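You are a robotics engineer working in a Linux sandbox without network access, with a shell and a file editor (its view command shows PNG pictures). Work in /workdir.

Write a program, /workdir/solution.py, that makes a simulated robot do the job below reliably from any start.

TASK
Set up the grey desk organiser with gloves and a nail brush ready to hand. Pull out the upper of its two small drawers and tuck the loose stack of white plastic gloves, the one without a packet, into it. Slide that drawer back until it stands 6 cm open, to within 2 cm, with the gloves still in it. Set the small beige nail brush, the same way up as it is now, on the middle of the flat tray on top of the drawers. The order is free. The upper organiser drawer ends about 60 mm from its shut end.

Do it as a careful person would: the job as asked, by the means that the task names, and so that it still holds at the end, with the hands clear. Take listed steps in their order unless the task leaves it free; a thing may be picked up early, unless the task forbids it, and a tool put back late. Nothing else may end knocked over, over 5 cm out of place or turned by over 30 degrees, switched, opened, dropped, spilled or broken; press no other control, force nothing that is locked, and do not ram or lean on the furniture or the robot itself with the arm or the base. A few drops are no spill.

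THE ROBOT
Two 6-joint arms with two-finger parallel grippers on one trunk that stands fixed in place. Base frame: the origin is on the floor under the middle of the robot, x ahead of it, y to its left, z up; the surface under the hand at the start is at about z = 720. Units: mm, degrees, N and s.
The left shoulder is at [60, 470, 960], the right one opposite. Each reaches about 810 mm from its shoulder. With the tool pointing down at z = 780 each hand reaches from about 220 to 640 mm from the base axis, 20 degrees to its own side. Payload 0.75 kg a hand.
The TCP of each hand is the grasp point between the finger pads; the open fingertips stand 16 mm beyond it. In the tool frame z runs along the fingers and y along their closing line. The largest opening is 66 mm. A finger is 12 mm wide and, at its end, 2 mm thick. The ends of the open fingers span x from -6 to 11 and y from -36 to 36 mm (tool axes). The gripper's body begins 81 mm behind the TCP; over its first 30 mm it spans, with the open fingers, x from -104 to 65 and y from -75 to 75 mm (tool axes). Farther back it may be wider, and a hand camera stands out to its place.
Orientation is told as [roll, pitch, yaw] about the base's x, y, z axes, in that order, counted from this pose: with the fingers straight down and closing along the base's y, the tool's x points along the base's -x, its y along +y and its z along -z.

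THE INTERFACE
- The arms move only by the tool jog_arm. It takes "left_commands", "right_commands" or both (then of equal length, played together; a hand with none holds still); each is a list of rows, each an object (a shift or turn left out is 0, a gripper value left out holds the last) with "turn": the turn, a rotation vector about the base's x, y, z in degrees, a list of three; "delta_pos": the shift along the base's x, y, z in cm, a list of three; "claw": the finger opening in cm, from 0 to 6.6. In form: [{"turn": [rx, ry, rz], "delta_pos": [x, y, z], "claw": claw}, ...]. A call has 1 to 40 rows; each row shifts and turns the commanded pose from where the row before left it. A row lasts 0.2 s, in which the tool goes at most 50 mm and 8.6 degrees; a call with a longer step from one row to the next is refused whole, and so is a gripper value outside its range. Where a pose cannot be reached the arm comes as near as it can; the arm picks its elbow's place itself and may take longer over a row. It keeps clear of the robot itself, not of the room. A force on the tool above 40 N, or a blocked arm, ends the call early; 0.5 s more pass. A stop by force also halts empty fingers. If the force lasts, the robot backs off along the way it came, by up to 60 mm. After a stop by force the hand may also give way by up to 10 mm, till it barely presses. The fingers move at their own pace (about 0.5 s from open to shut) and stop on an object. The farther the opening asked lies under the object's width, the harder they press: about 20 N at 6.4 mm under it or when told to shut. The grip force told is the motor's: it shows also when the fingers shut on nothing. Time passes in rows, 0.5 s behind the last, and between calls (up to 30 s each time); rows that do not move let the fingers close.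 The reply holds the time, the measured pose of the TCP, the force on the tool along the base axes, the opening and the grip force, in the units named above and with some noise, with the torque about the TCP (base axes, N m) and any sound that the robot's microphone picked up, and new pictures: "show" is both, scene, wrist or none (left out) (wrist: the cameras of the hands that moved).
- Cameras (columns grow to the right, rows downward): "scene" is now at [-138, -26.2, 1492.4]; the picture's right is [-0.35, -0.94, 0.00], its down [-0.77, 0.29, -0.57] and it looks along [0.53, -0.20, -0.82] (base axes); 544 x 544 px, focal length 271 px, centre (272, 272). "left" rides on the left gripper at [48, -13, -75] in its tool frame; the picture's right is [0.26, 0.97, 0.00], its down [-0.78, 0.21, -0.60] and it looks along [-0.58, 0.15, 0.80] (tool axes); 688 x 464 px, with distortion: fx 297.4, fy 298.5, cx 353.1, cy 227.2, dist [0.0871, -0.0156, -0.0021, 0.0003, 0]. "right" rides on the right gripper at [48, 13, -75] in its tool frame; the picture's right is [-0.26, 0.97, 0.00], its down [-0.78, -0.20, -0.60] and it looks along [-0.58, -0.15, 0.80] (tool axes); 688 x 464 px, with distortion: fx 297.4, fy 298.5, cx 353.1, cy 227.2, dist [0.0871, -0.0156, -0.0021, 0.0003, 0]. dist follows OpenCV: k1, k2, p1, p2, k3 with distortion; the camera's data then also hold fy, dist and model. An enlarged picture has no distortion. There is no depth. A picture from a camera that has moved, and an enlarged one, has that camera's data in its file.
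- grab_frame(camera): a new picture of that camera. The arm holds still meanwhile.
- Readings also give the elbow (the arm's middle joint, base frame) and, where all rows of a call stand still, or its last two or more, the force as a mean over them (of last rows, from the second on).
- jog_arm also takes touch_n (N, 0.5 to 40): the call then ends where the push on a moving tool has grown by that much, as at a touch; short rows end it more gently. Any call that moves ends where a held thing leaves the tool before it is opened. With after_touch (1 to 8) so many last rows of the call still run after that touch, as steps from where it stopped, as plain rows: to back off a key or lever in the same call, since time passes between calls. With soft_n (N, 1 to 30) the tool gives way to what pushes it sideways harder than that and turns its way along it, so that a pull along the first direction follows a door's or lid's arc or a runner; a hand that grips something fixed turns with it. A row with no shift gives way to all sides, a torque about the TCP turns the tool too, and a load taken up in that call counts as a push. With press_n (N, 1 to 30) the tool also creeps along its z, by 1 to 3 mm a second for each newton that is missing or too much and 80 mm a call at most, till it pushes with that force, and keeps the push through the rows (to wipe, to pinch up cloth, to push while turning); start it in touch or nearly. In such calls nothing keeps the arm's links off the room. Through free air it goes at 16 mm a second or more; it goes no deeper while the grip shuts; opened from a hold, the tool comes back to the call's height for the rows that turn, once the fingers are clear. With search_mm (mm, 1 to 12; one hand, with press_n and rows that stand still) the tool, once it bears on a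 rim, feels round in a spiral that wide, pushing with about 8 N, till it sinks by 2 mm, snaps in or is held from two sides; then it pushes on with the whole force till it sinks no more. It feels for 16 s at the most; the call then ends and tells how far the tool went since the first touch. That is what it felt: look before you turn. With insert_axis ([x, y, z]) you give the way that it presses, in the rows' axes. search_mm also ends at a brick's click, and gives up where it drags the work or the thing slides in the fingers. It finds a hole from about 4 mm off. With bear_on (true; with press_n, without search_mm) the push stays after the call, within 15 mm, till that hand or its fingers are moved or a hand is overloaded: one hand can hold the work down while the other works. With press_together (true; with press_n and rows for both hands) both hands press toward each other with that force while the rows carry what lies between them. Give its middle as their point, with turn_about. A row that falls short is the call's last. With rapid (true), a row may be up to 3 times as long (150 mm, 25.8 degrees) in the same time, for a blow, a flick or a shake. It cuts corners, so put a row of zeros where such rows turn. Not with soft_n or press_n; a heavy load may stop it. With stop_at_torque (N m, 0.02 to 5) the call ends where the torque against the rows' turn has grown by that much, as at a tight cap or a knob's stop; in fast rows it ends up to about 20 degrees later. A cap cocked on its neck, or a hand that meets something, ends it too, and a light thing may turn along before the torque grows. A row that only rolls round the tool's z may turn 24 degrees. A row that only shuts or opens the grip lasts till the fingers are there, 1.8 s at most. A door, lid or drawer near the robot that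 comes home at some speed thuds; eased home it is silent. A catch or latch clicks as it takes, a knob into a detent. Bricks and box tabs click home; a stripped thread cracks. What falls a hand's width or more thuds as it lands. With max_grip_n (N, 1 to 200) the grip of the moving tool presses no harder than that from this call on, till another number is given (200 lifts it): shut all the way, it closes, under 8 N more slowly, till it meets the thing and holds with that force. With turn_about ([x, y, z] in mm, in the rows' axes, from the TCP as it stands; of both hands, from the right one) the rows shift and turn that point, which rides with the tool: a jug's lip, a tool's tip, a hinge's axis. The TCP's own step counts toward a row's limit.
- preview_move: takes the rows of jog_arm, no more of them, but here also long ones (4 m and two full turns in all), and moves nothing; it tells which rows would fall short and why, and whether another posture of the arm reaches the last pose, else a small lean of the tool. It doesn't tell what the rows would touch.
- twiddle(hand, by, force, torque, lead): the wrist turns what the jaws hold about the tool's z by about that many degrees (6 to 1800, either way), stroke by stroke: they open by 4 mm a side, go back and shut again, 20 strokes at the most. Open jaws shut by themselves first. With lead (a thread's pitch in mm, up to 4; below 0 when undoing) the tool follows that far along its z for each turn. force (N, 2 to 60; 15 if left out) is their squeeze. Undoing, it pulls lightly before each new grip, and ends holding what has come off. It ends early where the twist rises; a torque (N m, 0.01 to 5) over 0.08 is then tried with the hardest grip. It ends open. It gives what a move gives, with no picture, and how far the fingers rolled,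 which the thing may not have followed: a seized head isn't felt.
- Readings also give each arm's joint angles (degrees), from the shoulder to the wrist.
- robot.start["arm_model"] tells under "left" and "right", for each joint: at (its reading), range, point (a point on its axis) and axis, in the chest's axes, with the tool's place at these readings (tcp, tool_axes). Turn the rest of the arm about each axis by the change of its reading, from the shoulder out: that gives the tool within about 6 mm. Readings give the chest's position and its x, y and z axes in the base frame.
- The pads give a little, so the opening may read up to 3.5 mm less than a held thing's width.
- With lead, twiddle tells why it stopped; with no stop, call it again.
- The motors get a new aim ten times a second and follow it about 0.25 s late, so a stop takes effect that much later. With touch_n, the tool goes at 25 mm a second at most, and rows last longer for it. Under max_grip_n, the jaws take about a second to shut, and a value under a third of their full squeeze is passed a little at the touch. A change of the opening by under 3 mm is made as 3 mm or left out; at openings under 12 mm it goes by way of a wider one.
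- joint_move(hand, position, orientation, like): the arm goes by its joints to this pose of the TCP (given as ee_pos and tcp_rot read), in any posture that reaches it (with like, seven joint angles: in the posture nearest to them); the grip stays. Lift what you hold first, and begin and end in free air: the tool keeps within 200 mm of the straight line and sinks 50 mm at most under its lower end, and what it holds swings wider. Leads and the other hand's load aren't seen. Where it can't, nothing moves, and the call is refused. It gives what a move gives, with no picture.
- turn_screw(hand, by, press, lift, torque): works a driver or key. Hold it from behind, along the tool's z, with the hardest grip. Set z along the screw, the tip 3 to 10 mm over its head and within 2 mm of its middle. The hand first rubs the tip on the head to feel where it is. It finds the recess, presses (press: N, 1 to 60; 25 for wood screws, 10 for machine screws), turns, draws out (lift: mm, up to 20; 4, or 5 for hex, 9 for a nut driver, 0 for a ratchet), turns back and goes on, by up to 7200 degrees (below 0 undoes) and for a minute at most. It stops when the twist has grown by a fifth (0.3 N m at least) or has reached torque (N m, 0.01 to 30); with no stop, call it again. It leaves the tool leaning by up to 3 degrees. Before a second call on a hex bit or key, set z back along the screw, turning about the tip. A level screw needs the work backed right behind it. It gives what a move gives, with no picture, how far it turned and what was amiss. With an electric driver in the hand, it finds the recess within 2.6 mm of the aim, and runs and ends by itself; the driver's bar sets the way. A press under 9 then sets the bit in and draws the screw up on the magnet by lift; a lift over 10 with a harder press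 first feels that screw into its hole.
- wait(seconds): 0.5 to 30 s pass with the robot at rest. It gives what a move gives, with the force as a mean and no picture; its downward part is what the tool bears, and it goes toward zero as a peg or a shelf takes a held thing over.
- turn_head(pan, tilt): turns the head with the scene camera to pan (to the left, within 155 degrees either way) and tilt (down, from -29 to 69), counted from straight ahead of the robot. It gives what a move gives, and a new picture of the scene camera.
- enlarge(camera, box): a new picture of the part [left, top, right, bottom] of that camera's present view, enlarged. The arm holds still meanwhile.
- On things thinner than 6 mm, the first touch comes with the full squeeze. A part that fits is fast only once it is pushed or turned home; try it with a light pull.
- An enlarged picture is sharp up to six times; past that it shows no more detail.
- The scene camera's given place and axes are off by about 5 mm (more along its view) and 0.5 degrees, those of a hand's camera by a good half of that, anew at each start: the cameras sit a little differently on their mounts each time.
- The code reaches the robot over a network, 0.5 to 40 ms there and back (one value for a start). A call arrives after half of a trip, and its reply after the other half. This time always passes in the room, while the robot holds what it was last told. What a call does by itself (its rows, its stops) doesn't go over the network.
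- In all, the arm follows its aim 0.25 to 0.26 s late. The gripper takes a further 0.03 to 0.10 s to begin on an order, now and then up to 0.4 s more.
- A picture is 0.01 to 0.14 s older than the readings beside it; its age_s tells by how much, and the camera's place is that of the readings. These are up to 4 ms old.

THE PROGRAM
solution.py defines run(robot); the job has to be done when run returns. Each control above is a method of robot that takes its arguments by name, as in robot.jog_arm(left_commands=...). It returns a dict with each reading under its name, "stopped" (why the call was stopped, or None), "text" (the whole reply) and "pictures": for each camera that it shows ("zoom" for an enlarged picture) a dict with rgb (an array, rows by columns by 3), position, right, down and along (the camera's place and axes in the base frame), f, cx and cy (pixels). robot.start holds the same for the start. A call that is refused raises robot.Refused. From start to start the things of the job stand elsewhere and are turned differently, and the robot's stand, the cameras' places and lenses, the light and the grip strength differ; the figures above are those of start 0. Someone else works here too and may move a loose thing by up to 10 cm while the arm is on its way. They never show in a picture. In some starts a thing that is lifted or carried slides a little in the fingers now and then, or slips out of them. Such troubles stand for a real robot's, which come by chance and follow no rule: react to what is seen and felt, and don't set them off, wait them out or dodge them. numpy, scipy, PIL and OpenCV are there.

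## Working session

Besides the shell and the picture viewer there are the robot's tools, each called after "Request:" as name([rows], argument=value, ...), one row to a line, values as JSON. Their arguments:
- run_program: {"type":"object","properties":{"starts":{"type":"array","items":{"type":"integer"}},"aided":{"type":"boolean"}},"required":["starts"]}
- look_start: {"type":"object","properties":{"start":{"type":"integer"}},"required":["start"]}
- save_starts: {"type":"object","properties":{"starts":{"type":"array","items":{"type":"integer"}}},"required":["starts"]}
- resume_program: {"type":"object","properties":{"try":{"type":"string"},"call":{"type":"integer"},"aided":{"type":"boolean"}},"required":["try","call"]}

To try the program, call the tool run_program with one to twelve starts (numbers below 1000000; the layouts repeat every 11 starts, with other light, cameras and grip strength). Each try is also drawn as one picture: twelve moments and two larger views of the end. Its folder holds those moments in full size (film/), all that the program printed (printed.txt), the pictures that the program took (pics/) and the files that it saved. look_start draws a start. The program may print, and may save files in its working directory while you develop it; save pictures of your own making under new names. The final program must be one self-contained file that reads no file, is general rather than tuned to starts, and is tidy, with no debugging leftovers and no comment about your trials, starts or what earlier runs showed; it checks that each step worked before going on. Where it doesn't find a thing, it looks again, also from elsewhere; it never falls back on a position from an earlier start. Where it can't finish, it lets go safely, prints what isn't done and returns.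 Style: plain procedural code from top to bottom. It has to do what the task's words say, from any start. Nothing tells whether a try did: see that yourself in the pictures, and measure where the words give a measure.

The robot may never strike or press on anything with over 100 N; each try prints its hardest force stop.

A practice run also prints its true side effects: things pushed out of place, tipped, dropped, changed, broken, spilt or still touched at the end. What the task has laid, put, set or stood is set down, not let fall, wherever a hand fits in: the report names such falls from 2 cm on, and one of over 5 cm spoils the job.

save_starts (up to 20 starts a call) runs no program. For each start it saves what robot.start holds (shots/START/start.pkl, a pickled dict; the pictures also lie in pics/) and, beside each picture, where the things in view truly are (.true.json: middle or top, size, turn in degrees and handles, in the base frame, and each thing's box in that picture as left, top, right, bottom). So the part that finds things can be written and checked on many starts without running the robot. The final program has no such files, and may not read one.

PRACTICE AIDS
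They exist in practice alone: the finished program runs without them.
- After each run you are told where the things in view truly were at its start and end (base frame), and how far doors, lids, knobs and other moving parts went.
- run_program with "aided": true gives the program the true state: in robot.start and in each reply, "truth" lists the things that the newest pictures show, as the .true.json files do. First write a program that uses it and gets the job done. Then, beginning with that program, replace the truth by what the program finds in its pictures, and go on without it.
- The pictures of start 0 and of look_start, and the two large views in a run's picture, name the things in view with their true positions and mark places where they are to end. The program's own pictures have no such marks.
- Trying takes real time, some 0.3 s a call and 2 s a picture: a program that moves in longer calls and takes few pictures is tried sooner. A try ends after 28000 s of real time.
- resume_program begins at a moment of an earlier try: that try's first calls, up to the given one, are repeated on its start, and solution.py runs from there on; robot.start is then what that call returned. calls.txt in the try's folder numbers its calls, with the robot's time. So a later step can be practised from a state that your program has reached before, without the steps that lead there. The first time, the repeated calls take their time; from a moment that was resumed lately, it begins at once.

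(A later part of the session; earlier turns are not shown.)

```bash
cd /workdir; ls; ls src dev; wc -l src/*.py; cat src/a_arm.py
```

```text
dev
pics
runs
shots
solution.py
src
start0
dev:
__pycache__
armdata.pkl
core.py
fit1.py
fit2.py
fit3.py
fit4.py
fit5.py
fit6.py
last.sh
lib0.py
mont.py
s1.pkl
s2.pkl
s3.pkl
s4.pkl
s5.pkl
t1.py
t2.py
vis0.py
vis1.py

src:
a_arm.py
b_see.py
c_find.py
  251 src/a_arm.py
  318 src/b_see.py
  197 src/c_find.py
  766 total
import cv2
import numpy as np
from scipy.ndimage import map_coordinates
from scipy.optimize import least_squares
from scipy.spatial.transform import Rotation

HANDS = ("left", "right")
SIDE = {"left": -1, "right": 1}
SHOULDER = {"left": np.array([60., 470., 960.]), "right": np.array([60., -470., 960.])}
UPPER_ARM, FOREARM, WRIST_TO_TCP = np.array([60., 0., 300.]), 300., 199.7
TOOL_DOWN = np.diag([-1., 1., -1.])
WRIST_TO_TOOL = np.array([[0., 0., 1.], [0., 1., 0.], [-1., 0., 0.]])
FINGERTIP = np.array([4.6, 0., 14.])      # in the tool frame
OPEN = 66.
TABLE = 720.
UP = np.array([0., 0., 1.])

# A joint rests off its aim by its give under gravity, plus or minus its friction (degrees).
GIVE = np.array([0., -.2, -.12, -.57, -.28, 0.])
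FRICTION = np.array([.15, .5, .38, .17, .24, .08])
LOAD_FRICTION = np.array([0., .095, 0., 0., 0., 0.])


# ---------------------------------------------------------------- geometry

def unit(v):
    return v / np.linalg.norm(v, axis=-1, keepdims=True)


def wrap(angle, period=360.):
    return (angle + period / 2) % period - period / 2


def rot_x(angle):
    c, s = np.cos(np.radians(angle)), np.sin(np.radians(angle))
    return np.array([[1, 0, 0], [0, c, -s], [0, s, c]])


def rot_y(angle):
    c, s = np.cos(np.radians(angle)), np.sin(np.radians(angle))
    return np.array([[c, 0, s], [0, 1, 0], [-s, 0, c]])


def rot_z(angle):
    c, s = np.cos(np.radians(angle)), np.sin(np.radians(angle))
    return np.array([[c, -s, 0], [s, c, 0], [0, 0, 1]])


def from_vector(turn):
    return Rotation.from_rotvec(turn, degrees=True).as_matrix()


def to_vector(matrix):
    return Rotation.from_matrix(matrix).as_rotvec(degrees=True)


def bearing(v):
    return np.degrees(np.arctan2(v[1], v[0]))


def tool_axes(heading, lean, roll=0.):
    """Fingers pointing down, then swung up by lean toward heading, and rolled about themselves."""
    return rot_z(heading) @ rot_y(-lean) @ TOOL_DOWN @ rot_z(roll)


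# ---------------------------------------------------------------- kinematics

def arm_links(hand, q):
    """Elbow, wrist, tool axes and joint axes at the joint angles q."""
    side = SIDE[hand]
    waist = rot_z(side * q[0])
    elbow = SHOULDER[hand] + waist @ rot_y(q[1]) @ UPPER_ARM
    fore = waist @ rot_y(q[1] + q[2] - 90)
    rolled = fore @ rot_x(side * q[3])
    R = rolled @ rot_y(q[4]) @ WRIST_TO_TOOL @ rot_z(side * q[5])
    axes = np.array([side * UP, waist[:, 1], waist[:, 1], side * fore[:, 0], rolled[:, 1], side * R[:, 2]])
    return elbow, elbow + FOREARM * fore[:, 0], R, axes


def forward(hand, q):
    _, wrist, R, _ = arm_links(hand, q)
    return wrist + WRIST_TO_TCP * R[:, 2], R


def inverse(hand, p, R):
    """Both wrist postures that reach a pose; none where it is out of reach."""
    side = SIDE[hand]
    wrist = p - WRIST_TO_TCP * R[:, 2] - SHOULDER[hand]
    upper = np.linalg.norm(UPPER_ARM)
    c = (wrist @ wrist - upper ** 2 - FOREARM ** 2) / (2 * upper * FOREARM)
    if abs(c) >= 1:
        return []
    bend, crank = np.arccos(c), np.arctan2(UPPER_ARM[0], UPPER_ARM[2])
    lift = np.arctan2(np.hypot(*wrist[:2]), wrist[2]) - np.arctan2(FOREARM * np.sin(bend), upper + FOREARM * c)
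    waist, shoulder, elbow = bearing(wrist), np.degrees(lift - crank), np.degrees(bend + crank)
    M = (rot_z(waist) @ rot_y(shoulder + elbow - 90)).T @ R
    postures = []
    for flip in (1, -1):
        pitch = flip * np.degrees(np.arccos(np.clip(M[0, 2], -1, 1)))
        roll = np.degrees(np.arctan2(flip * M[1, 2], -flip * M[2, 2]))
        spin = bearing(((rot_x(roll) @ rot_y(pitch) @ WRIST_TO_TOOL).T @ M)[:, 0])
        postures.append(np.array([side * waist, shoulder, elbow, side * roll, pitch, side * spin]))
    return postures


def nearest_posture(hand, p, R, near):
    postures = [near + wrap(q - near) for q in inverse(hand, p, R)]
    return min(postures, key=lambda q: np.abs(q - near).sum()) if postures else None


def gravity_torques(hand, q):
    elbow, wrist, R, axes = arm_links(hand, q)
    shoulder = SHOULDER[hand]
    pivots = np.array([shoulder, shoulder, elbow, wrist, wrist, wrist])
    torques = np.zeros(6)
    for centre, mass, joints in (((shoulder + elbow) / 2, .8, 2), ((elbow + wrist) / 2, .7, 3), (wrist + 100 * R[:, 2], .8, 6)):
        torques[:joints] += mass * (np.cross(centre - pivots, -UP) * axes).sum(1)[:joints] / 100
    return torques


def sag_and_friction(arm, q):
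    torques = gravity_torques(arm["hand"], q)
    return GIVE * torques + arm["trim"], FRICTION + LOAD_FRICTION * np.abs(torques)


# ---------------------------------------------------------------- moving the arms

def read_pose(reply, hand):
    R = Rotation.from_euler("xyz", reply[hand + "_tcp_rot"], degrees=True).as_matrix() @ TOOL_DOWN
    return np.array(reply[hand + "_ee_pos"], float), R


def take_readings(arm, reply):
    hand = arm["hand"]
    rough = np.delete(np.array(reply[hand + "_joint angles"], float), 2)
    exact = nearest_posture(hand, *read_pose(reply, hand), rough)
    arm["q"] = exact if exact is not None and np.abs(exact - rough).max() < 1 else rough
    arm["width"] = reply[hand + "_gripper_width"]
    arm["force"] = np.array(reply[hand + "_wrist_force"], float)


def new_arm(robot, hand):
    arm = dict(robot=robot, hand=hand, aim=read_pose(robot.start, hand), trim=np.zeros(6),
               offsets=np.zeros(6), shift=np.zeros(3), sightings=[], lens_places=[])
    take_readings(arm, robot.start)
    return arm


def true_pose(arm, q=None):
    """Where the tool really is at the read joint angles, by the calibration."""
    p, R = forward(arm["hand"], (arm["q"] if q is None else q) + arm["offsets"])
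    return p + arm["shift"], R


def joints_for(arm, p, R, near):
    """The joint readings at which the tool really is at this pose."""
    q = nearest_posture(arm["hand"], p - arm["shift"], R, near + arm["offsets"])
    return None if q is None else q - arm["offsets"]


def straight_way(arm, start, p, R, step, turn_step=6.):
    """Joint angles along the straight line from the joint angles start to a pose; None where it leaves the reach."""
    p0, R0 = true_pose(arm, start)
    turn = to_vector(R @ R0.T)
    count = int(max(1, np.ceil(np.linalg.norm(p - p0) / step), np.ceil(np.linalg.norm(turn) / turn_step)))
    way = [start]
    for t in np.arange(1, count + 1) / count:
        way.append(joints_for(arm, p0 + t * (p - p0), from_vector(t * turn) @ R0, way[-1]))
        if way[-1] is None:
            return None
    return way[1:]


def send(arm, rows, **options):
    reply = arm["robot"].jog_arm(**{arm["hand"] + "_commands": rows}, **options)
    take_readings(arm, reply)
    if reply["stopped"]:
        arm["aim"] = read_pose(reply, arm["hand"])
    return reply


def rows_to(arm, q):
    """Rows that take the commanded pose to the joint angles q."""
    p, R = forward(arm["hand"], q)
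    shift, turn = p - arm["aim"][0], to_vector(R @ arm["aim"][1].T)
    count = int(max(1, np.ceil(np.linalg.norm(shift) / 48), np.ceil(np.linalg.norm(turn) / 8.4)))
    arm["aim"] = (p, R)
    return [{"delta_pos": (shift / count / 10).tolist(), "turn": (turn / count).tolist()} for _ in range(count)]


def follow(arm, way, **options):
    """Lead the joints along a way, aiming ahead of each by its sag and friction."""
    q = arm["q"]
    sag, friction = sag_and_friction(arm, q)
    aim = nearest_posture(arm["hand"], *arm["aim"], q)
    lead = np.zeros(6) if aim is None else np.clip((aim - q - sag) / friction, -2.5, 2.5)
    moving = np.abs(way[-1] - q) > 1.5
    if moving.any():
        lead = np.where(moving, np.clip(lead, -1, 1), lead)
    rows = []
    for goal in way:
        pull = np.clip((goal - q) / .08, -2, 2)
        lead = np.where(pull > 0, np.maximum(lead, np.minimum(lead + pull, 1)), np.minimum(lead, np.maximum(lead + pull, -1)))
        sag, friction = sag_and_friction(arm, goal)
        rows += rows_to(arm, goal + sag + lead * friction)
        q = goal
    for first in range(0, len(rows), 40):
        reply = send(arm, rows[first:first + 40], **options)
        if reply["stopped"]:
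            break
    return reply


def glide(arm, p, R=None, step=25., **options):
    """Move the tool in a straight line, step mm a row."""
    R = true_pose(arm)[1] if R is None else R
    way = straight_way(arm, arm["q"], np.asarray(p, float), R, step)
    if way is None:
        raise GiveUp("a pose is out of the %s arm's reach" % arm["hand"])
    return follow(arm, way, **options)


def reach(arm, p, R, step=25., within=1.5, tries=4):
    """Glide through free air and correct until the fingertips are there. Returns how far off they are."""
    for _ in range(tries):
        glide(arm, p, R, step)
        now, axes = true_pose(arm)
        miss = np.linalg.norm(now + axes @ FINGERTIP - p - R @ FINGERTIP)
        if miss < within:
            break
    return miss


def swing(arm, q):
    """Go by the joints, through free air, to the joint angles q."""
    sag, friction = sag_and_friction(dict(arm, trim=np.zeros(6)), q)
    aim = q + sag + friction * np.clip(q - arm["q"], -1, 1)
    p, R = forward(arm["hand"], aim)
    angles = Rotation.from_matrix(R @ TOOL_DOWN).as_euler("xyz", degrees=True)
    reply = arm["robot"].joint_move(hand=arm["hand"], position=p.tolist(), orientation=angles.tolist(), like=np.insert(aim, 2, 0).tolist())
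    take_readings(arm, reply)
    arm["aim"] = read_pose(reply, arm["hand"]) if reply["stopped"] else (p, R)
    arm["trim"] = np.zeros(6)


def grip(arm, opening, **options):
    return send(arm, [{"claw": opening / 10}, {}], **options)


class GiveUp(Exception):
    """The job cannot go on."""
```

```bash
cd /workdir; cat src/b_see.py
```

```text
# ---------------------------------------------------------------- pictures

def make_view(picture):
    """A picture without distortion, with its camera matrix K, axes R and place C."""
    K = np.array([[picture["f"], 0, picture["cx"]], [0, picture.get("fy", picture["f"]), picture["cy"]], [0, 0, 1.]])
    rgb = picture["rgb"]
    if np.any(picture.get("dist", 0)):
        rgb = cv2.undistort(rgb, K, np.array(picture["dist"], float))
    U, _, V = np.linalg.svd(np.column_stack([picture["right"], picture["down"], picture["along"]]))
    grey = rgb.astype(np.float32).mean(2)
    return dict(rgb=rgb, grey=grey, K=K, R=U @ V, C=np.array(picture["position"], float), hidden=np.zeros(grey.shape, bool))


def project(K, R, C, points):
    X = (points - C) @ R
    return X[..., :2] / np.maximum(X[..., 2:], 1e-3) * [K[0, 0], K[1, 1]] + K[:2, 2]


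def rays(K, R, pixels):
    pixels = np.asarray(pixels, float)
    return np.concatenate([(pixels - K[:2, 2]) / [K[0, 0], K[1, 1]], np.ones(pixels.shape[:-1] + (1,))], -1) @ R.T


def pixels_of(view, points):
    return project(view["K"], view["R"], view["C"], np.asarray(points, float))


def on_level(view, pixels, z):
    """Where the pixels' rays meet the level z."""
    D = rays(view["K"], view["R"], pixels)
    return view["C"] + D * (z - view["C"][2]) / np.minimum(D[..., 2:], -1e-3)


def look_up(image, pixels):
    return map_coordinates(image, [pixels[..., 1].ravel(), pixels[..., 0].ravel()], order=1, cval=0).reshape(pixels.shape[:-1])


def edge_strength(view, sigma, pixels, normals, contrast):
    """How well the picture shows an edge with this normal; contrast tells the brighter side, if not 0."""
    if ("slope", sigma) not in view:
        smooth = cv2.GaussianBlur(np.sqrt(view["grey"] + 4), (0, 0), sigma)
        view["slope", sigma] = [cv2.Sobel(smooth, cv2.CV_32F, dx, 1 - dx) * sigma / 8 for dx in (1, 0)]
    gx, gy = (look_up(slope, pixels) for slope in view["slope", sigma])
    along = gx * normals[..., 0] + gy * normals[..., 1]
    across = np.abs(gy * normals[..., 0] - gx * normals[..., 1])
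    return np.where(contrast == 0, np.abs(along), along * np.sign(contrast)) - 1.5 * across


def nearest_edges(view, sigma, pixels, normals, contrast, span):
    """For each pixel, how far along its normal the best edge lies, and that edge's weight."""
    s = np.arange(-span, span + .01, .5)
    S = edge_strength(view, sigma, pixels[:, None] + s[None, :, None] * normals[:, None], normals[:, None], contrast[:, None])
    peak = np.zeros_like(S, bool)
    peak[:, 1:-1] = (S[:, 1:-1] >= S[:, :-2]) & (S[:, 1:-1] > S[:, 2:]) & (S[:, 1:-1] > .06)
    value = np.where(peak, S * np.exp(-.5 * (s / (.6 * span)) ** 2), 0)
    i, k = np.arange(len(pixels)), np.clip(value.argmax(1), 1, len(s) - 2)
    before, at, after = S[i, k - 1], S[i, k], S[i, k + 1]
    offset = s[k] + .5 * np.clip(.5 * (before - after) / np.minimum(before - 2 * at + after, -1e-6), -1, 1)
    return offset, np.where(value.max(1) > 0, np.clip(at / .6, 0, 1), 0)


def edge_normals(K, R, C, points, directions):
    d = project(K, R, C, points + directions) - project(K, R, C, points)
    return unit(np.stack([-d[..., 1], d[..., 0]], -1) + 1e-9)


def jacobian(residual, x):
    r = residual(x)
    return r, np.stack([(residual(x + 1e-3 * e) - r) / 1e-3 for e in np.eye(len(x))], 1)


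def fill_hull(mask, pixels):
    cv2.fillConvexPoly(mask, cv2.convexHull(np.clip(pixels, -4000, 4000).astype(np.int32)), 1)


# ---------------------------------------------------------------- the hand cameras

def lens_axes(hand):
    along = unit(np.array([-.5765, -SIDE[hand] * .1527, .8027]))
    right = np.array([-SIDE[hand] * .256, .9667, 0])
    right = unit(right - along * (right @ along))
    return np.column_stack([right, np.cross(along, right), along])


def nominal_lens_place(hand):
    return np.array([48., SIDE[hand] * 12.6, -74.8])


def lens_place(arm):
    return np.median(arm["lens_places"], 0) if arm["lens_places"] else nominal_lens_place(arm["hand"])


def lens_place_by_fingers(view, hand, width):
    """The camera's place in the tool frame, from the outline of the dark fingers."""
    points, directions, inside = [], [], []
    for s in (1, -1):
        y = width / 2
        outline = (((9.5, y, 14), (-.2, y, 14.1), 8, .2, .8), ((-.2, y, 14.1), (-9.4, y, -30), 20, .05, .95),
                   ((9.5, y + 1, 14), (15.7, y + 12.7, -15), 16, .05, .8))
        for a, b, count, first, last in outline:
            a, b = np.multiply(a, [1, s, 1]), np.multiply(b, [1, s, 1])
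            points += list(a + np.linspace(first, last, count)[:, None] * (b - a))
            directions += [unit(b - a)] * count
            inside += [(2, s * (y + 3), -5)] * count
    points, directions, inside = np.array(points), np.array(directions), np.array(inside)
    K, R, nominal = view["K"], lens_axes(hand), nominal_lens_place(hand)
    C = nominal
    for sigma, span in ((2., 16), (2., 10), (2., 6), (1.3, 4), (1.3, 3)):
        pixels, normals = project(K, R, C, points), edge_normals(K, R, C, points, directions)
        contrast = -np.sign(((project(K, R, C, inside) - pixels) * normals).sum(1))
        offset, weight = nearest_edges(view, sigma, pixels, normals, contrast, span)
        target = (pixels * normals).sum(1) + offset
        for _ in range(4):
            r, J = jacobian(lambda c: (project(K, R, c, points) * normals).sum(1) - target, C)
            w = weight / (1 + (4 * r / span) ** 2)
            C = C - np.linalg.solve(J.T @ (J * w[:, None]) + np.eye(3) / 9, J.T @ (w * r) + (C - nominal) / 9)
    return C, np.mean((weight > .3) & (np.abs(r) < 1.))


def finger_mask(view, arm):
    mask = np.zeros(view["grey"].shape, np.uint8)
    blade = [(9.5, 0, 14), (9.5, 1.5, 14), (-.2, 0, 14), (-.2, 1.5, 14), (-16, 0, -60), (-16, 32, -60), (25, 32, -60), (25, 0, -60)]
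    root = [(22, 0, -22), (22, 32, -22), (36, 0, -45), (36, 32, -45), (10, 0, -70), (10, 32, -70)]
    for s in (1, -1):
        for part in (blade, root):
            points = (np.array(part, float) + [0, arm["width"] / 2, 0]) * [1, s, 1]
            fill_hull(mask, project(view["K"], lens_axes(arm["hand"]), lens_place(arm), points))
    mask[[0, -1]] = mask[:, [0, -1]] = 1
    mask[view["grey"] == 0] = 1
    return cv2.dilate(mask, np.ones((9, 9), np.uint8)) > 0


def place_camera(view, arm):
    p, R = true_pose(arm, view["q"])
    view.update(R=R @ lens_axes(arm["hand"]), C=p + R @ lens_place(arm))


def hand_view(arm):
    """A new picture from a hand, with the camera where the calibration puts it."""
    take_readings(arm, arm["robot"].wait(seconds=.5))
    view = make_view(arm["robot"].grab_frame(camera=arm["hand"])["pictures"][arm["hand"]])
    view.update(q=arm["q"], hidden=finger_mask(view, arm))
    place_camera(view, arm)
    return view


# ---------------------------------------------------------------- the organiser
# Its frame: origin on the table under the middle of the drawer fronts; u inward, v to the left, w up.

LIP_DEPTH, LIP_HEIGHT = 5.8, 100.3
DRAWER_FLOOR, DRAWER_RIM, DRAWER_HALF = 58., 100.8, 46.5
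TRAY_MIDDLE = np.array([92., 0., 106.])


def organiser_model(opening):
    """The organiser as convex blocks: their face normals, face offsets and edges."""
    f = -opening
    boxes = [(0, 184, -55, -52, 0, 113), (0, 184, 52, 55, 0, 113), (181, 184, -231, 55, 0, 113), (0, 184, -231, 55, 0, 3),
             (0, 184, -53, 53, 104, 106), (0, 3, -53, 53, 105, 113), (1, 184, -53, 53, 53.5, 56.2), (1, 184, -53, 53, 2, 5.2),
             (0, 3, -230, -54, 0, 43.5), (51, 54, -229, -54, 0, 54.5), (107.3, 110.3, -229, -54, 0, 83.3),
             (1, 51, -115.3, -112.3, 0, 41), (1, 51, -173.9, -170.9, 0, 41),
             (0, 176, -48.5, 48.5, 5, 49.8), (-LIP_DEPTH, 1, -48.5, 48.5, 48, 50.6),
             (f, f + 2, -48.5, 48.5, 56, DRAWER_RIM), (f, f + 176, -48.5, 48.5, 56, DRAWER_FLOOR),
             (f, f + 176, -48.5, -DRAWER_HALF, 56, DRAWER_RIM), (f, f + 176, DRAWER_HALF, 48.5, 56, DRAWER_RIM),
             (f - LIP_DEPTH, f + 1, -48.5, 48.5, 99, 101.6)]
    sloped = [(0, 17, -231, -228, 0, 45, 54.5), (17, 184, -231, -228, 0, 54.5, 113)]
    u0, u1, v0, v1, w0, front_top, back_top = np.array([b + b[-1:] for b in boxes] + sloped, float).T
    slope = (back_top - front_top) / (u1 - u0)
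    normals = np.tile(np.array([(-1, 0, 0), (1, 0, 0), (0, -1, 0), (0, 1, 0), (0, 0, -1), (0, 0, 1.)]), (len(u0), 1, 1))
    normals[:, 5, 0] = -slope
    corners = np.stack([np.c_[u, v, w] for u, top in ((u0, front_top), (u1, back_top)) for v in (v0, v1) for w in (w0, top)], 1)
    pairs = [(i, i | bit) for i in range(8) for bit in (1, 2, 4) if not i & bit]
    return normals, np.c_[-u0, u1, -v0, v1, -w0, front_top - slope * u0], corners[:, pairs].reshape(-1, 2, 3)


def cast(model, C, D):
    """How far each ray goes till it meets the model, and the face that it meets."""
    normals, offsets, _ = model
    slant = (D @ normals.reshape(-1, 3).T).reshape(len(D), -1, 6)
    slant = np.where(np.abs(slant) < 1e-9, 1e-9, slant)
    t = (offsets - normals @ C) / slant
    entries = np.where(slant < 0, t, -np.inf)
    near, far = entries.max(2), np.where(slant > 0, t, np.inf).min(2)
    near = np.where((near < far) & (near > 0), near, np.inf)
    i, k = np.arange(len(D)), near.argmin(1)
    return near[i, k], entries[i, k].argmax(1)


def shade(model, C, D):
    """The brightness to expect along each ray: 0 for the table, NaN for what lies beyond it."""
    t, face = cast(model, C, D)
    free, top = np.isinf(t), face == 5
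    u, v, w = (C + D * np.where(free, -C[2] / np.minimum(D[:, 2], -1e-3), t)[:, None]).T
    light = np.where(top, 1., .72)
    light[(v < -54.9) & (v > -230) & (u > 1) & (u < 183) & ~top] = .6
    light[(v < -54.9) & (w < 4) & top] = .35
    light[(np.abs(v) < 46.1) & (u < 1) & (np.abs(w - DRAWER_FLOOR) < 1) & top] = .7
    light[(np.abs(v) < 52.5) & (u > 2.2) & (w < 104.1)] = .25
    return np.where(free, np.where((u < 205) & (np.abs(v) < 700), 0., np.nan), light)


def visible_edges(view, R, C, model, spacing=7):
    """Points on the model's edges that should show from the camera R, C, with the edges' direction and contrast."""
    K, edges = view["K"], model[2]
    spans, middles = edges[:, 1] - edges[:, 0], edges.mean(1) - C
    seen_length = np.linalg.norm(np.cross(spans, unit(middles)), axis=1) * K[0, 0] / np.linalg.norm(middles, axis=1)
    counts = np.where(np.linalg.norm(spans, axis=1) > 8, np.ceil(seen_length / spacing), 0).astype(int)
    edge = np.repeat(np.arange(len(edges)), counts)
    points = edges[edge, 0] + np.concatenate([(np.arange(n) + .5) / max(n, 1) for n in counts])[:, None] * spans[edge]
    pixels = project(K, R, C, points)
    keep = ((points - C) @ R[:, 2] > 20) & (pixels > 6).all(1) & (pixels < np.array(view["grey"].shape[::-1]) - 7).all(1)
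    keep[keep] = ~view["hidden"][pixels[keep, 1].astype(int), pixels[keep, 0].astype(int)]
    if keep.any():
        keep[keep] = cast(model, C, unit(points[keep] - C))[0] > np.linalg.norm(points[keep] - C, axis=1) - .3
    if not keep.any():
        return np.zeros((0, 3)), np.zeros((0, 3)), np.zeros(0)
    points, pixels, directions = points[keep], pixels[keep], unit(spans[edge[keep]])
    normals = edge_normals(K, R, C, points, directions)
    aside = np.maximum(.6 * K[0, 0] / np.linalg.norm(points - C, axis=1), .8)[:, None] * normals
    ahead, behind = (shade(model, C, unit(rays(K, R, pixels + s * aside))) for s in (1, -1))
    contrast = np.nan_to_num(ahead - behind)
    shown = np.flatnonzero((np.abs(contrast) > .2) | (np.isnan(ahead) != np.isnan(behind)))
    key = np.c_[np.round(pixels / 3), np.round(np.abs(normals[:, 0]) * 4), np.sign(contrast * normals.sum(1))]
    shown = shown[np.unique(key[shown], axis=0, return_index=True)[1]]
    return points[shown], directions[shown], contrast[shown]


def edge_score(view, sigma, pixels, normals, contrast):
    """The share, 0 to 1, of the expected edges that the picture shows."""
    full = .12 + 1.2 * contrast ** 2
    size = np.array(view["grey"].shape[::-1])
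    inside = np.clip(pixels, 0, size - 1).astype(int)
    unseen = (pixels < 0).any(-1) | (pixels >= size).any(-1) | view["hidden"][inside[..., 1], inside[..., 0]]
    strength = np.clip(edge_strength(view, sigma, pixels, normals, contrast), 0, full)
    return np.where(unseen, .25 * full, strength).sum(-1) / full.sum(-1)


def camera_candidates(view, R, C, model, degrees, mm):
    """A few camera poses, within degrees and mm of R, C, from which the model matches the picture well."""
    points, directions, contrast = visible_edges(view, R, C, model, 12)
    if len(points) < 10:
        return [(R, C)]
    K, middle, random = view["K"], points.mean(0), np.random.default_rng(0)
    normals, distance = edge_normals(K, R, C, points, directions), np.linalg.norm(C - middle)

    def poses(G):      # columns: a turn of the camera (3), an orbit round the model (2), a step back (1)
        orbit = from_vector(G[:, 3:4] * R[:, 0] + G[:, 4:5] * R[:, 1])
        return orbit @ R @ from_vector(G[:, :3]), middle + (orbit @ (C - middle)) * (1 + G[:, 5:] / distance)

    def scores(G, sigma):
        axes, places = poses(G)
        return edge_score(view, sigma, project(K, axes, places[:, None], points), normals[None], contrast[None])

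    swing_angle = np.degrees(mm / distance)
    steps = np.arange(-degrees - swing_angle, degrees + swing_angle + .01, .9)
    turns = np.stack(np.meshgrid(steps, steps, [-degrees / 2, 0, degrees / 2]), -1).reshape(-1, 3)
    G = np.c_[turns, np.zeros_like(turns)]
    score = scores(G, 3.5)
    spread = np.array([.6, .6, degrees / 3, swing_angle / 2, swing_angle / 2, mm / 2])
    for sigma, scale in ((3.5, 1), (3.5, .7), (2., .5), (2., .35), (2., .2)):
        best = G[np.argsort(-score)[:25]]
        G = np.vstack([best, np.repeat(best, 20, 0) + random.normal(size=(20 * len(best), 6)) * spread * scale])
        score = scores(G, sigma)
    chosen = []
    for i in np.argsort(-score)[:120]:
        if len(chosen) < 4 and all(np.abs((G[i] - G[j]) / spread).max() > .7 for j in chosen):
            chosen.append(i)
    return list(zip(*poses(G[chosen])))


def refine_camera(view, R, C, model, prior=(15., 6.)):
    """Pull the camera pose till the model's edges lie on the picture's."""
    K, R0, C0, stiffness = view["K"], R, C, 1 / np.repeat(prior, 3) ** 2
    for k, (sigma, span) in enumerate(((2., 7), (2., 5), (1.3, 4), (1.3, 3), (1.3, 2))):
        if k % 2 == 0:
            points, directions, contrast = visible_edges(view, R, C, model)
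        if len(points) < 30:
            return dict(score=0.)
        pixels, normals = project(K, R, C, points), edge_normals(K, R, C, points, directions)
        offset, weight = nearest_edges(view, sigma, pixels, normals, contrast, span)
        target = (pixels * normals).sum(1) + offset
        for _ in range(3):
            r, J = jacobian(lambda x: (project(K, from_vector(x[3:]) @ R, C + x[:3], points) * normals).sum(1) - target, np.zeros(6))
            w = weight * (.3 + np.abs(contrast)) / (1 + (3 * r / span) ** 2) / (span / 2) ** 2
            information = J.T @ (J * w[:, None]) + np.diag(stiffness)
            x = -np.linalg.solve(information, J.T @ (w * r) + stiffness * np.r_[C - C0, to_vector(R @ R0.T)])
            R, C = from_vector(x[3:]) @ R, C + x[:3]
    return dict(R=R, C=C, cov=np.linalg.inv(information), score=edge_score(view, 1.3, project(K, R, C, points), normals, contrast))


def fit_organiser(view, box, opening, degrees, mm):
    """The camera's pose in the organiser's frame, searched round where the organiser box is thought to be."""
    model = organiser_model(opening)
    candidates = camera_candidates(view, box["axes"].T @ view["R"], box["axes"].T @ (view["C"] - box["origin"]), model, degrees, mm)
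    return max((refine_camera(view, R, C, model) for R, C in candidates), key=lambda fit: fit["score"])


def at(box, u, v, w):
    return box["origin"] + box["axes"] @ np.array([u, v, w], float)


def calibrate(arm):
    """Fit the arm's joint offsets and base shift to its sightings of the organiser."""
    hand, lens = arm["hand"], lens_place(arm)

    def residual(x):
        errors = [x / [.4, .5, .4, 2., 2., 3.5, 12., 12., 6.]]
        for q, fit, box in arm["sightings"]:
            p, R = forward(hand, q + x[:6])
            R, C = box["axes"].T @ R @ lens_axes(hand), box["axes"].T @ (p + x[6:] + R @ lens - box["origin"])
            root = np.linalg.cholesky(np.linalg.inv(4 * fit["cov"] + np.diag([1., 1., 1., .04, .04, .04])))
            errors.append(root.T @ np.r_[fit["C"] - C, to_vector(fit["R"] @ R.T)])
        return np.concatenate(errors)

    x = least_squares(residual, np.r_[arm["offsets"], arm["shift"]], loss="soft_l1", f_scale=1.5).x
    arm["offsets"], arm["shift"] = x[:6], x[6:]
```

```bash
cd /workdir; cat src/c_find.py; cat dev/core.py; cat solution.py
```

```text
def new_box(x, y, yaw):
    return dict(origin=np.array([x, y, TABLE]), axes=rot_z(yaw))


def camera_in(box, view):
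    return box["axes"].T @ view["R"], box["axes"].T @ (view["C"] - box["origin"])


def placement_scores(view, edges, placements, sigma):
    """How well the organiser's edges match at each of these placements (x, y, yaw) on the table."""
    points, directions, contrast = edges
    turns = from_vector(placements[:, 2:] * UP)
    R = turns.transpose(0, 2, 1) @ view["R"]
    C = (view["C"] - np.c_[placements[:, :2], np.full(len(turns), TABLE)])[:, None] @ turns
    return edge_score(view, sigma, project(view["K"], R, C, points), edge_normals(view["K"], R, C, points, directions), contrast[None])


def organiser_guesses(view, opening):
    """The likeliest placements of the organiser in an overview, its drawers facing more or less toward the camera."""
    model, found = organiser_model(opening), []
    grid = np.stack(np.meshgrid(np.arange(260., 760., 13), np.arange(-760., 760., 13)), -1).reshape(-1, 2)
    ahead = bearing((grid - view["C"][:2]).T)
    sample = on_level(view, view["K"][:2, 2], TABLE)
    for turn in np.arange(-81., 82., 6):
        box = new_box(*sample[:2], bearing(sample - view["C"]) + turn)
        points, directions, contrast = visible_edges(view, *camera_in(box, view), model, 6)
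        strong = np.abs(contrast) > .5
        placements = np.c_[grid, ahead + turn]
        found.append(np.c_[placements, placement_scores(view, (points[strong], directions[strong], contrast[strong]), placements, 2.)])
    found = np.vstack(found)
    guesses = []
    for guess in found[np.argsort(-found[:, 3])[:3000], :3]:
        if len(guesses) < 5 and all(np.linalg.norm((guess - other) / [45, 45, 20]) > 1 for other in guesses):
            guesses.append(guess)
    return [new_box(*guess) for guess in guesses]


def settle_organiser(view, box, opening):
    """Shift and turn the organiser on the table till it fits an enlarged view. Returns it with its score."""
    model, random = organiser_model(opening), np.random.default_rng(0)
    best = np.array([[*box["origin"][:2], bearing(box["axes"][:, 0])]])
    for sigma, spread in ((6., 14.), (6., 7.), (4., 4.), (2.5, 2.), (2., 1.), (1.5, .5)):
        edges = visible_edges(view, *camera_in(new_box(*best[0]), view), model, 10)
        if len(edges[0]) < 30:
            return box, 0.
        tried = np.vstack([best, best[random.integers(len(best), size=500)] + random.normal(size=(500, 3)) * spread * [1, 1, .4]])
        scores = placement_scores(view, edges, tried, sigma)
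        best = tried[np.argsort(-scores)[:12]]
    return new_box(*best[0]), scores.max()


def drawer_opening(view, R, C):
    """How far the upper drawer stands open, seen from the camera R, C in the organiser's frame."""
    def match(opening, sigma):
        points, directions, contrast = visible_edges(view, R, C, organiser_model(opening), 6)
        front = (points[:, 0] < 4) & (np.abs(points[:, 1]) < 56)
        if front.sum() < 8:
            return 0.
        points, directions, contrast = points[front], directions[front], contrast[front]
        return edge_score(view, sigma, project(view["K"], R, C, points), edge_normals(view["K"], R, C, points, directions), contrast)

    rough = max(np.arange(0., 148., 3), key=lambda opening: match(opening, 2.5))
    return max(np.arange(max(rough - 3, 0), rough + 3.1), key=lambda opening: match(opening, 1.3))


def organiser_mask(view, box, opening, margin):
    mask = np.zeros(view["grey"].shape, np.uint8)
    for us, vs, ws in (((0, 184), (-231, 55), (0, 113)), ((-opening - LIP_DEPTH, 0), (-48.5, 48.5), (50, 102))):
        grown = [(low - margin, high + margin) for low, high in (us, vs, ws)]
        corners = np.array([at(box, u, v, w) for u in grown[0] for v in grown[1] for w in grown[2]])
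        fill_in_front(mask, view, corners)
    return mask > 0


def fill_in_front(mask, view, corners):
    """Fill the outline of the part of a convex body that lies in front of the camera."""
    t = np.linspace(0, 1, 25)[:, None, None, None]
    points = (corners[:, None] * t + corners[None] * (1 - t)).reshape(-1, 3)
    points = points[(points - view["C"]) @ view["R"][:, 2] > 20]
    if len(points) > 2:
        fill_hull(mask, pixels_of(view, points))


def plate_mask(view):
    """Where the robot's mounting plate hides the table."""
    mask = np.zeros(view["grey"].shape, np.uint8)
    fill_in_front(mask, view, np.array([(x, y, z) for x in (-200, PLATE_EDGE + 6) for y in (-700, 700) for z in (PLATE_TOP - 15, PLATE_TOP + 5)]))
    return mask > 0


# ---------------------------------------------------------------- the brush and the gloves

PLATE_EDGE, PLATE_TOP = 165., 810.
BRUSH_SIZE, BRUSH_WOOD = np.array([95., 36., 34.]), 19.


def tints(view):
    """Per pixel: how much redder than green and than blue it is, against the picture's general cast."""
    logs = np.log(cv2.GaussianBlur(view["rgb"].astype(np.float32), (0, 0), .8) + 8)
    lit = ~view["hidden"] & (view["grey"] > 25)
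    pairs = np.stack([logs[..., 0] - logs[..., 1], logs[..., 0] - logs[..., 2]])
    plain = lit & (pairs[1] < .35)
    return pairs - (np.median(pairs[:, plain], axis=1)[:, None, None] if plain.any() else 0)


def wood_patches(view):
    """Masks of the patches that have the colour of the brush's wood."""
    over_green, over_blue = tints(view)
    count, labels, stats, _ = cv2.connectedComponentsWithStats(((over_green > .15) & (over_blue > .38) & ~view["hidden"]).astype(np.uint8))
    return [labels == k for k in sorted(range(1, count), key=lambda k: -stats[k, 4])[:6] if stats[k, 4] >= 15]


def brush_outline():
    """Points round the brush's wooden back, from the middle of its bristles' ends."""
    angles, points = np.radians(np.arange(0, 91, 22.5)), []
    for inset, z in ((3.5, 0), (1, -1.2), (0, -4), (0, 3 - BRUSH_WOOD), (2, -BRUSH_WOOD)):
        quarter = BRUSH_SIZE[:2] / 2 - 10 + (10 - inset) * np.c_[np.cos(angles), np.sin(angles)]
        points += [np.c_[quarter * signs, np.full(len(angles), BRUSH_SIZE[2] + z)] for signs in ((1, 1), (1, -1), (-1, 1), (-1, -1))]
    return np.vstack(points)


def fit_brush(view, wood, pose_of, starts, scale):
    """Fit the brush's outline to a wood mask. pose_of(x) gives the brush's place and axes. Returns x and the overlap."""
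    border = cv2.dilate(view["hidden"].astype(np.uint8), np.ones((5, 5), np.uint8)) > 0
    border[:2] = border[-2:] = border[:, :2] = border[:, -2:] = True
    rim = np.argwhere(wood & (cv2.erode(wood.astype(np.uint8), cv2.getStructuringElement(cv2.MORPH_CROSS, (3, 3))) == 0) & ~border)[:, ::-1]
    if len(rim) < 8:
        return starts[0], 0.
    rim, outline, angles = rim[::max(1, len(rim) // 200)], brush_outline(), np.radians(np.arange(0, 360, 3))
    normals = np.array([np.cos(angles), np.sin(angles)])

    def silhouette(x):
        place, axes = pose_of(x)
        return pixels_of(view, place + outline @ axes.T)

    def residual(x, start):
        return np.r_[(rim @ normals - (silhouette(x) @ normals).max(0)).max(1) + .5, (x - start) / scale]

    results = []
    for start in starts:
        x = least_squares(residual, start, args=(start,), loss="soft_l1", max_nfev=40).x
        drawn = np.zeros(wood.shape, np.uint8)
        fill_hull(drawn, np.round(silhouette(x)))
        drawn = (drawn > 0) & ~view["hidden"]
        results.append((x, (drawn & wood).sum() / max((drawn | wood).sum(), 1)))
    return max(results, key=lambda result: result[1])


def see_brush(view, level):
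    """The brush standing on its bristles on this level: its place, yaw and how well it fits; None if not in view."""
    best = None
    for wood in wood_patches(view):
        spots = on_level(view, np.argwhere(wood)[:, ::-1], level + BRUSH_SIZE[2] - 5)[:, :2]
        middle, size, angle = cv2.minAreaRect(spots.astype(np.float32))
        if not (25 < max(size) < 260 and min(size) > 12):
            continue
        starts = [np.array([*middle, angle + turn]) for turn in (0, 90)]
        x, overlap = fit_brush(view, wood, lambda x: (np.array([x[0], x[1], level]), rot_z(x[2])), starts, np.array([40., 40., 60.]))
        if overlap > .5 and (best is None or overlap > best["overlap"]):
            best = dict(place=np.array([x[0], x[1], level]), yaw=x[2], overlap=overlap)
    return best


def white_patches(view, covered):
    """White things that lie on the table, outside the mask covered: their outline on the table and their print."""
    usable = ~view["hidden"] & ~covered
    grey = cv2.GaussianBlur(view["grey"], (0, 0), .8)
    rows, columns = np.nonzero(usable[::4, ::4])
    spots = on_level(view, 4 * np.c_[columns, rows], TABLE)
    near = (spots[:, 0] > 100) & (spots[:, 0] < 600) & (np.abs(spots[:, 1]) < 650)
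    if near.sum() < 50:
        return []
    table = np.percentile(grey[4 * rows[near], 4 * columns[near]], 30)
    over_green, over_blue = tints(view)
    white = usable & (grey > 1.75 * table + 10) & (over_blue < .2)
    count, labels, stats, _ = cv2.connectedComponentsWithStats(white.astype(np.uint8))
    rim = cv2.dilate((~usable).astype(np.uint8), np.ones((5, 5), np.uint8)) > 0
    rim[:2] = rim[-2:] = rim[:, :2] = rim[:, -2:] = True
    patches = []
    for k in range(1, count):
        if stats[k, 4] < 30:
            continue
        contour = max(cv2.findContours((labels == k).astype(np.uint8), cv2.RETR_EXTERNAL, cv2.CHAIN_APPROX_NONE)[0], key=len)[:, 0]
        outline = cv2.convexHull(on_level(view, contour, TABLE + 3)[:, :2].astype(np.float32))[:, 0]
        moments, (_, size, angle) = cv2.moments(outline), cv2.minAreaRect(outline)
        if moments["m00"] < 1200 or max(size) > 260 or min(size) < 30:
            continue
        inside = np.zeros(grey.shape, np.uint8)
        fill_hull(inside, contour)
        inside = (inside > 0) & usable
        blueness = (over_green - over_blue)[inside]
        patches.append(dict(outline=outline, middle=np.array([moments["m10"], moments["m01"]]) / moments["m00"], area=moments["m00"],
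                            yaw=angle, size=sorted(size), filled=white[inside].mean(), cut=rim[contour[:, 1], contour[:, 0]].mean(),
                            printed=np.mean(blueness > np.percentile(blueness, 30) + .09), light=np.median(grey[labels == k]) / table))
    return patches
import glob
for _f in sorted(glob.glob('/workdir/src/[a-y]_*.py')): exec(compile(open(_f).read(),_f,'exec'))
import pickle,contextlib,time
np.set_printoptions(suppress=True,linewidth=200,precision=1)
def truth(r): return {t['name']:t for t in r['truth']}
def box_truth(r):
    T=truth(r); u=T['upper organiser drawer']; A=rot_z(bearing(-np.array(u['axis'])))
    return dict(origin=np.r_[(np.array(T['top tray of the organiser']['top'])-A@[92,0,0])[:2],720.],axes=A)
def draw_fit(view,fit,opening,name,g=.6):
    im=(255*(view['rgb'][...,::-1]/255.)**g).astype(np.uint8).copy(); im[view['hidden'],0]=110
    if 'R' in fit:
        P,_,c=visible_edges(view,fit['R'],fit['C'],organiser_model(opening),4)
        for p,k in zip(project(view['K'],fit['R'],fit['C'],P),c): cv2.circle(im,tuple(int(v) for v in np.round(p*8)),5,(0,255,0) if k else (255,128,0),-1,cv2.LINE_AA,3)
    cv2.imwrite(name,im)
def st(arm,tag='',r=None):
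    p,R=true_pose(arm); print(tag,arm['hand'][0],'tip',p+R@FINGERTIP,'z',np.round(R[:,2]*100),'q',arm['q'].round(0),'F',arm['force'],'w',arm['width'],(r['stopped'] or '',r.get('sound',''),r['time']) if r else '')
def save_state(arms,box,name): pickle.dump(({h:{k:v for k,v in a.items() if k!='robot'} for h,a in arms.items()},box),open(name,'wb'))
def load_state(robot,name):
    arms,box=pickle.load(open(name,'rb'))
    for a in arms.values(): a['robot']=robot
    return arms,box
def zoom_at(robot,cam,P,half,name=None):
    px=pixels_of(cam,P); b=[int(px[0]-half),int(px[1]-half),int(px[0]+half),int(px[1]+half)]
    r=robot.enlarge(camera='scene',box=b)
    if name: cv2.imwrite(name,r['pictures']['zoom']['rgb'][...,::-1])
    return r
def post(arm,p,R,sign=1):
    return [q for q in inverse(arm['hand'],np.array(p,float)-arm['shift'],R) if q[4]*sign>0][0]-arm['offsets']
def sight(arm,box,op,deg,mm,name):
    v=hand_view(arm)
    if arm['width']>60:
        C,ql=lens_place_by_fingers(v,arm['hand'],arm['width']); print('lens',C-nominal_lens_place(arm['hand']),round(ql,2))
        if ql>.5: arm['lens_places'].append(C)
    place_camera(v,arm); fit=fit_organiser(v,box,op,deg,mm); draw_fit(v,fit,op,name)
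    print('fit',round(fit['score'],2),box['axes']@fit['C']+box['origin']-v['C'],to_vector(box['axes']@fit['R']@v['R'].T))
    return v,fit
def tr(r):
    T=truth(r); print('   truth',{k[:14]:(t.get('centre'),t.get('now',t.get('yaw'))) for k,t in T.items() if k in('upper organiser drawer','desk organiser','nail brush','loose stack of plastic gloves')})
def shot(robot,cam,P,half,name):
    r=zoom_at(robot,cam,P,half,name)
    if "truth" in r: tr(r); tg(r)
def wshot(arm,name):
    r=arm['robot'].grab_frame(camera=arm['hand']); cv2.imwrite(name,r['pictures'][arm['hand']]['rgb'][...,::-1])
    if "truth" in r: tr(r); tg(r)
def tg(r):
    T=truth(r).get('loose stack of plastic gloves')
    if T: print('   gloves',{k:v for k,v in T.items() if k not in('name','box','corners')})
import sys; sys.path.insert(0,'/workdir/dev')
from core import *
def run(robot):
  with open('out.txt','w') as f, contextlib.redirect_stdout(f):
    arms={h:new_arm(robot,h) for h in HANDS}
    for h,a in arms.items(): swing(a,post(a,[190,-SIDE[h]*490,1080],tool_axes(0,0)))
    r=robot.turn_head(pan=0,tilt=50); cam=make_view(r['pictures']['scene']); T=truth(r); T0=truth(robot.start); T0.update(T)
    D={'truth':T0,'scene':r['pictures']['scene']}
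    for n,mm in(('desk organiser',260),('nail brush',130),('loose stack of plastic gloves',170),('packet of large gloves',170)):
        if n in T0:
            c=np.array(T0[n]['centre']); half=mm*cam['K'][0,0]/((c-cam['C'])@cam['R'][:,2])
            try: D[n]=zoom_at(robot,cam,c,half)['pictures']['zoom']
            except robot.Refused as e: print(n,e)
    D['wrist']=[]
    a=arms['right']
    for y in(-470,-250):
        swing(a,post(a,[330,y,930],tool_axes(150,5))); v=hand_view(a); D['wrist'].append({k:x for k,x in v.items()})
    pickle.dump(D,open('D.pkl','wb'))
```

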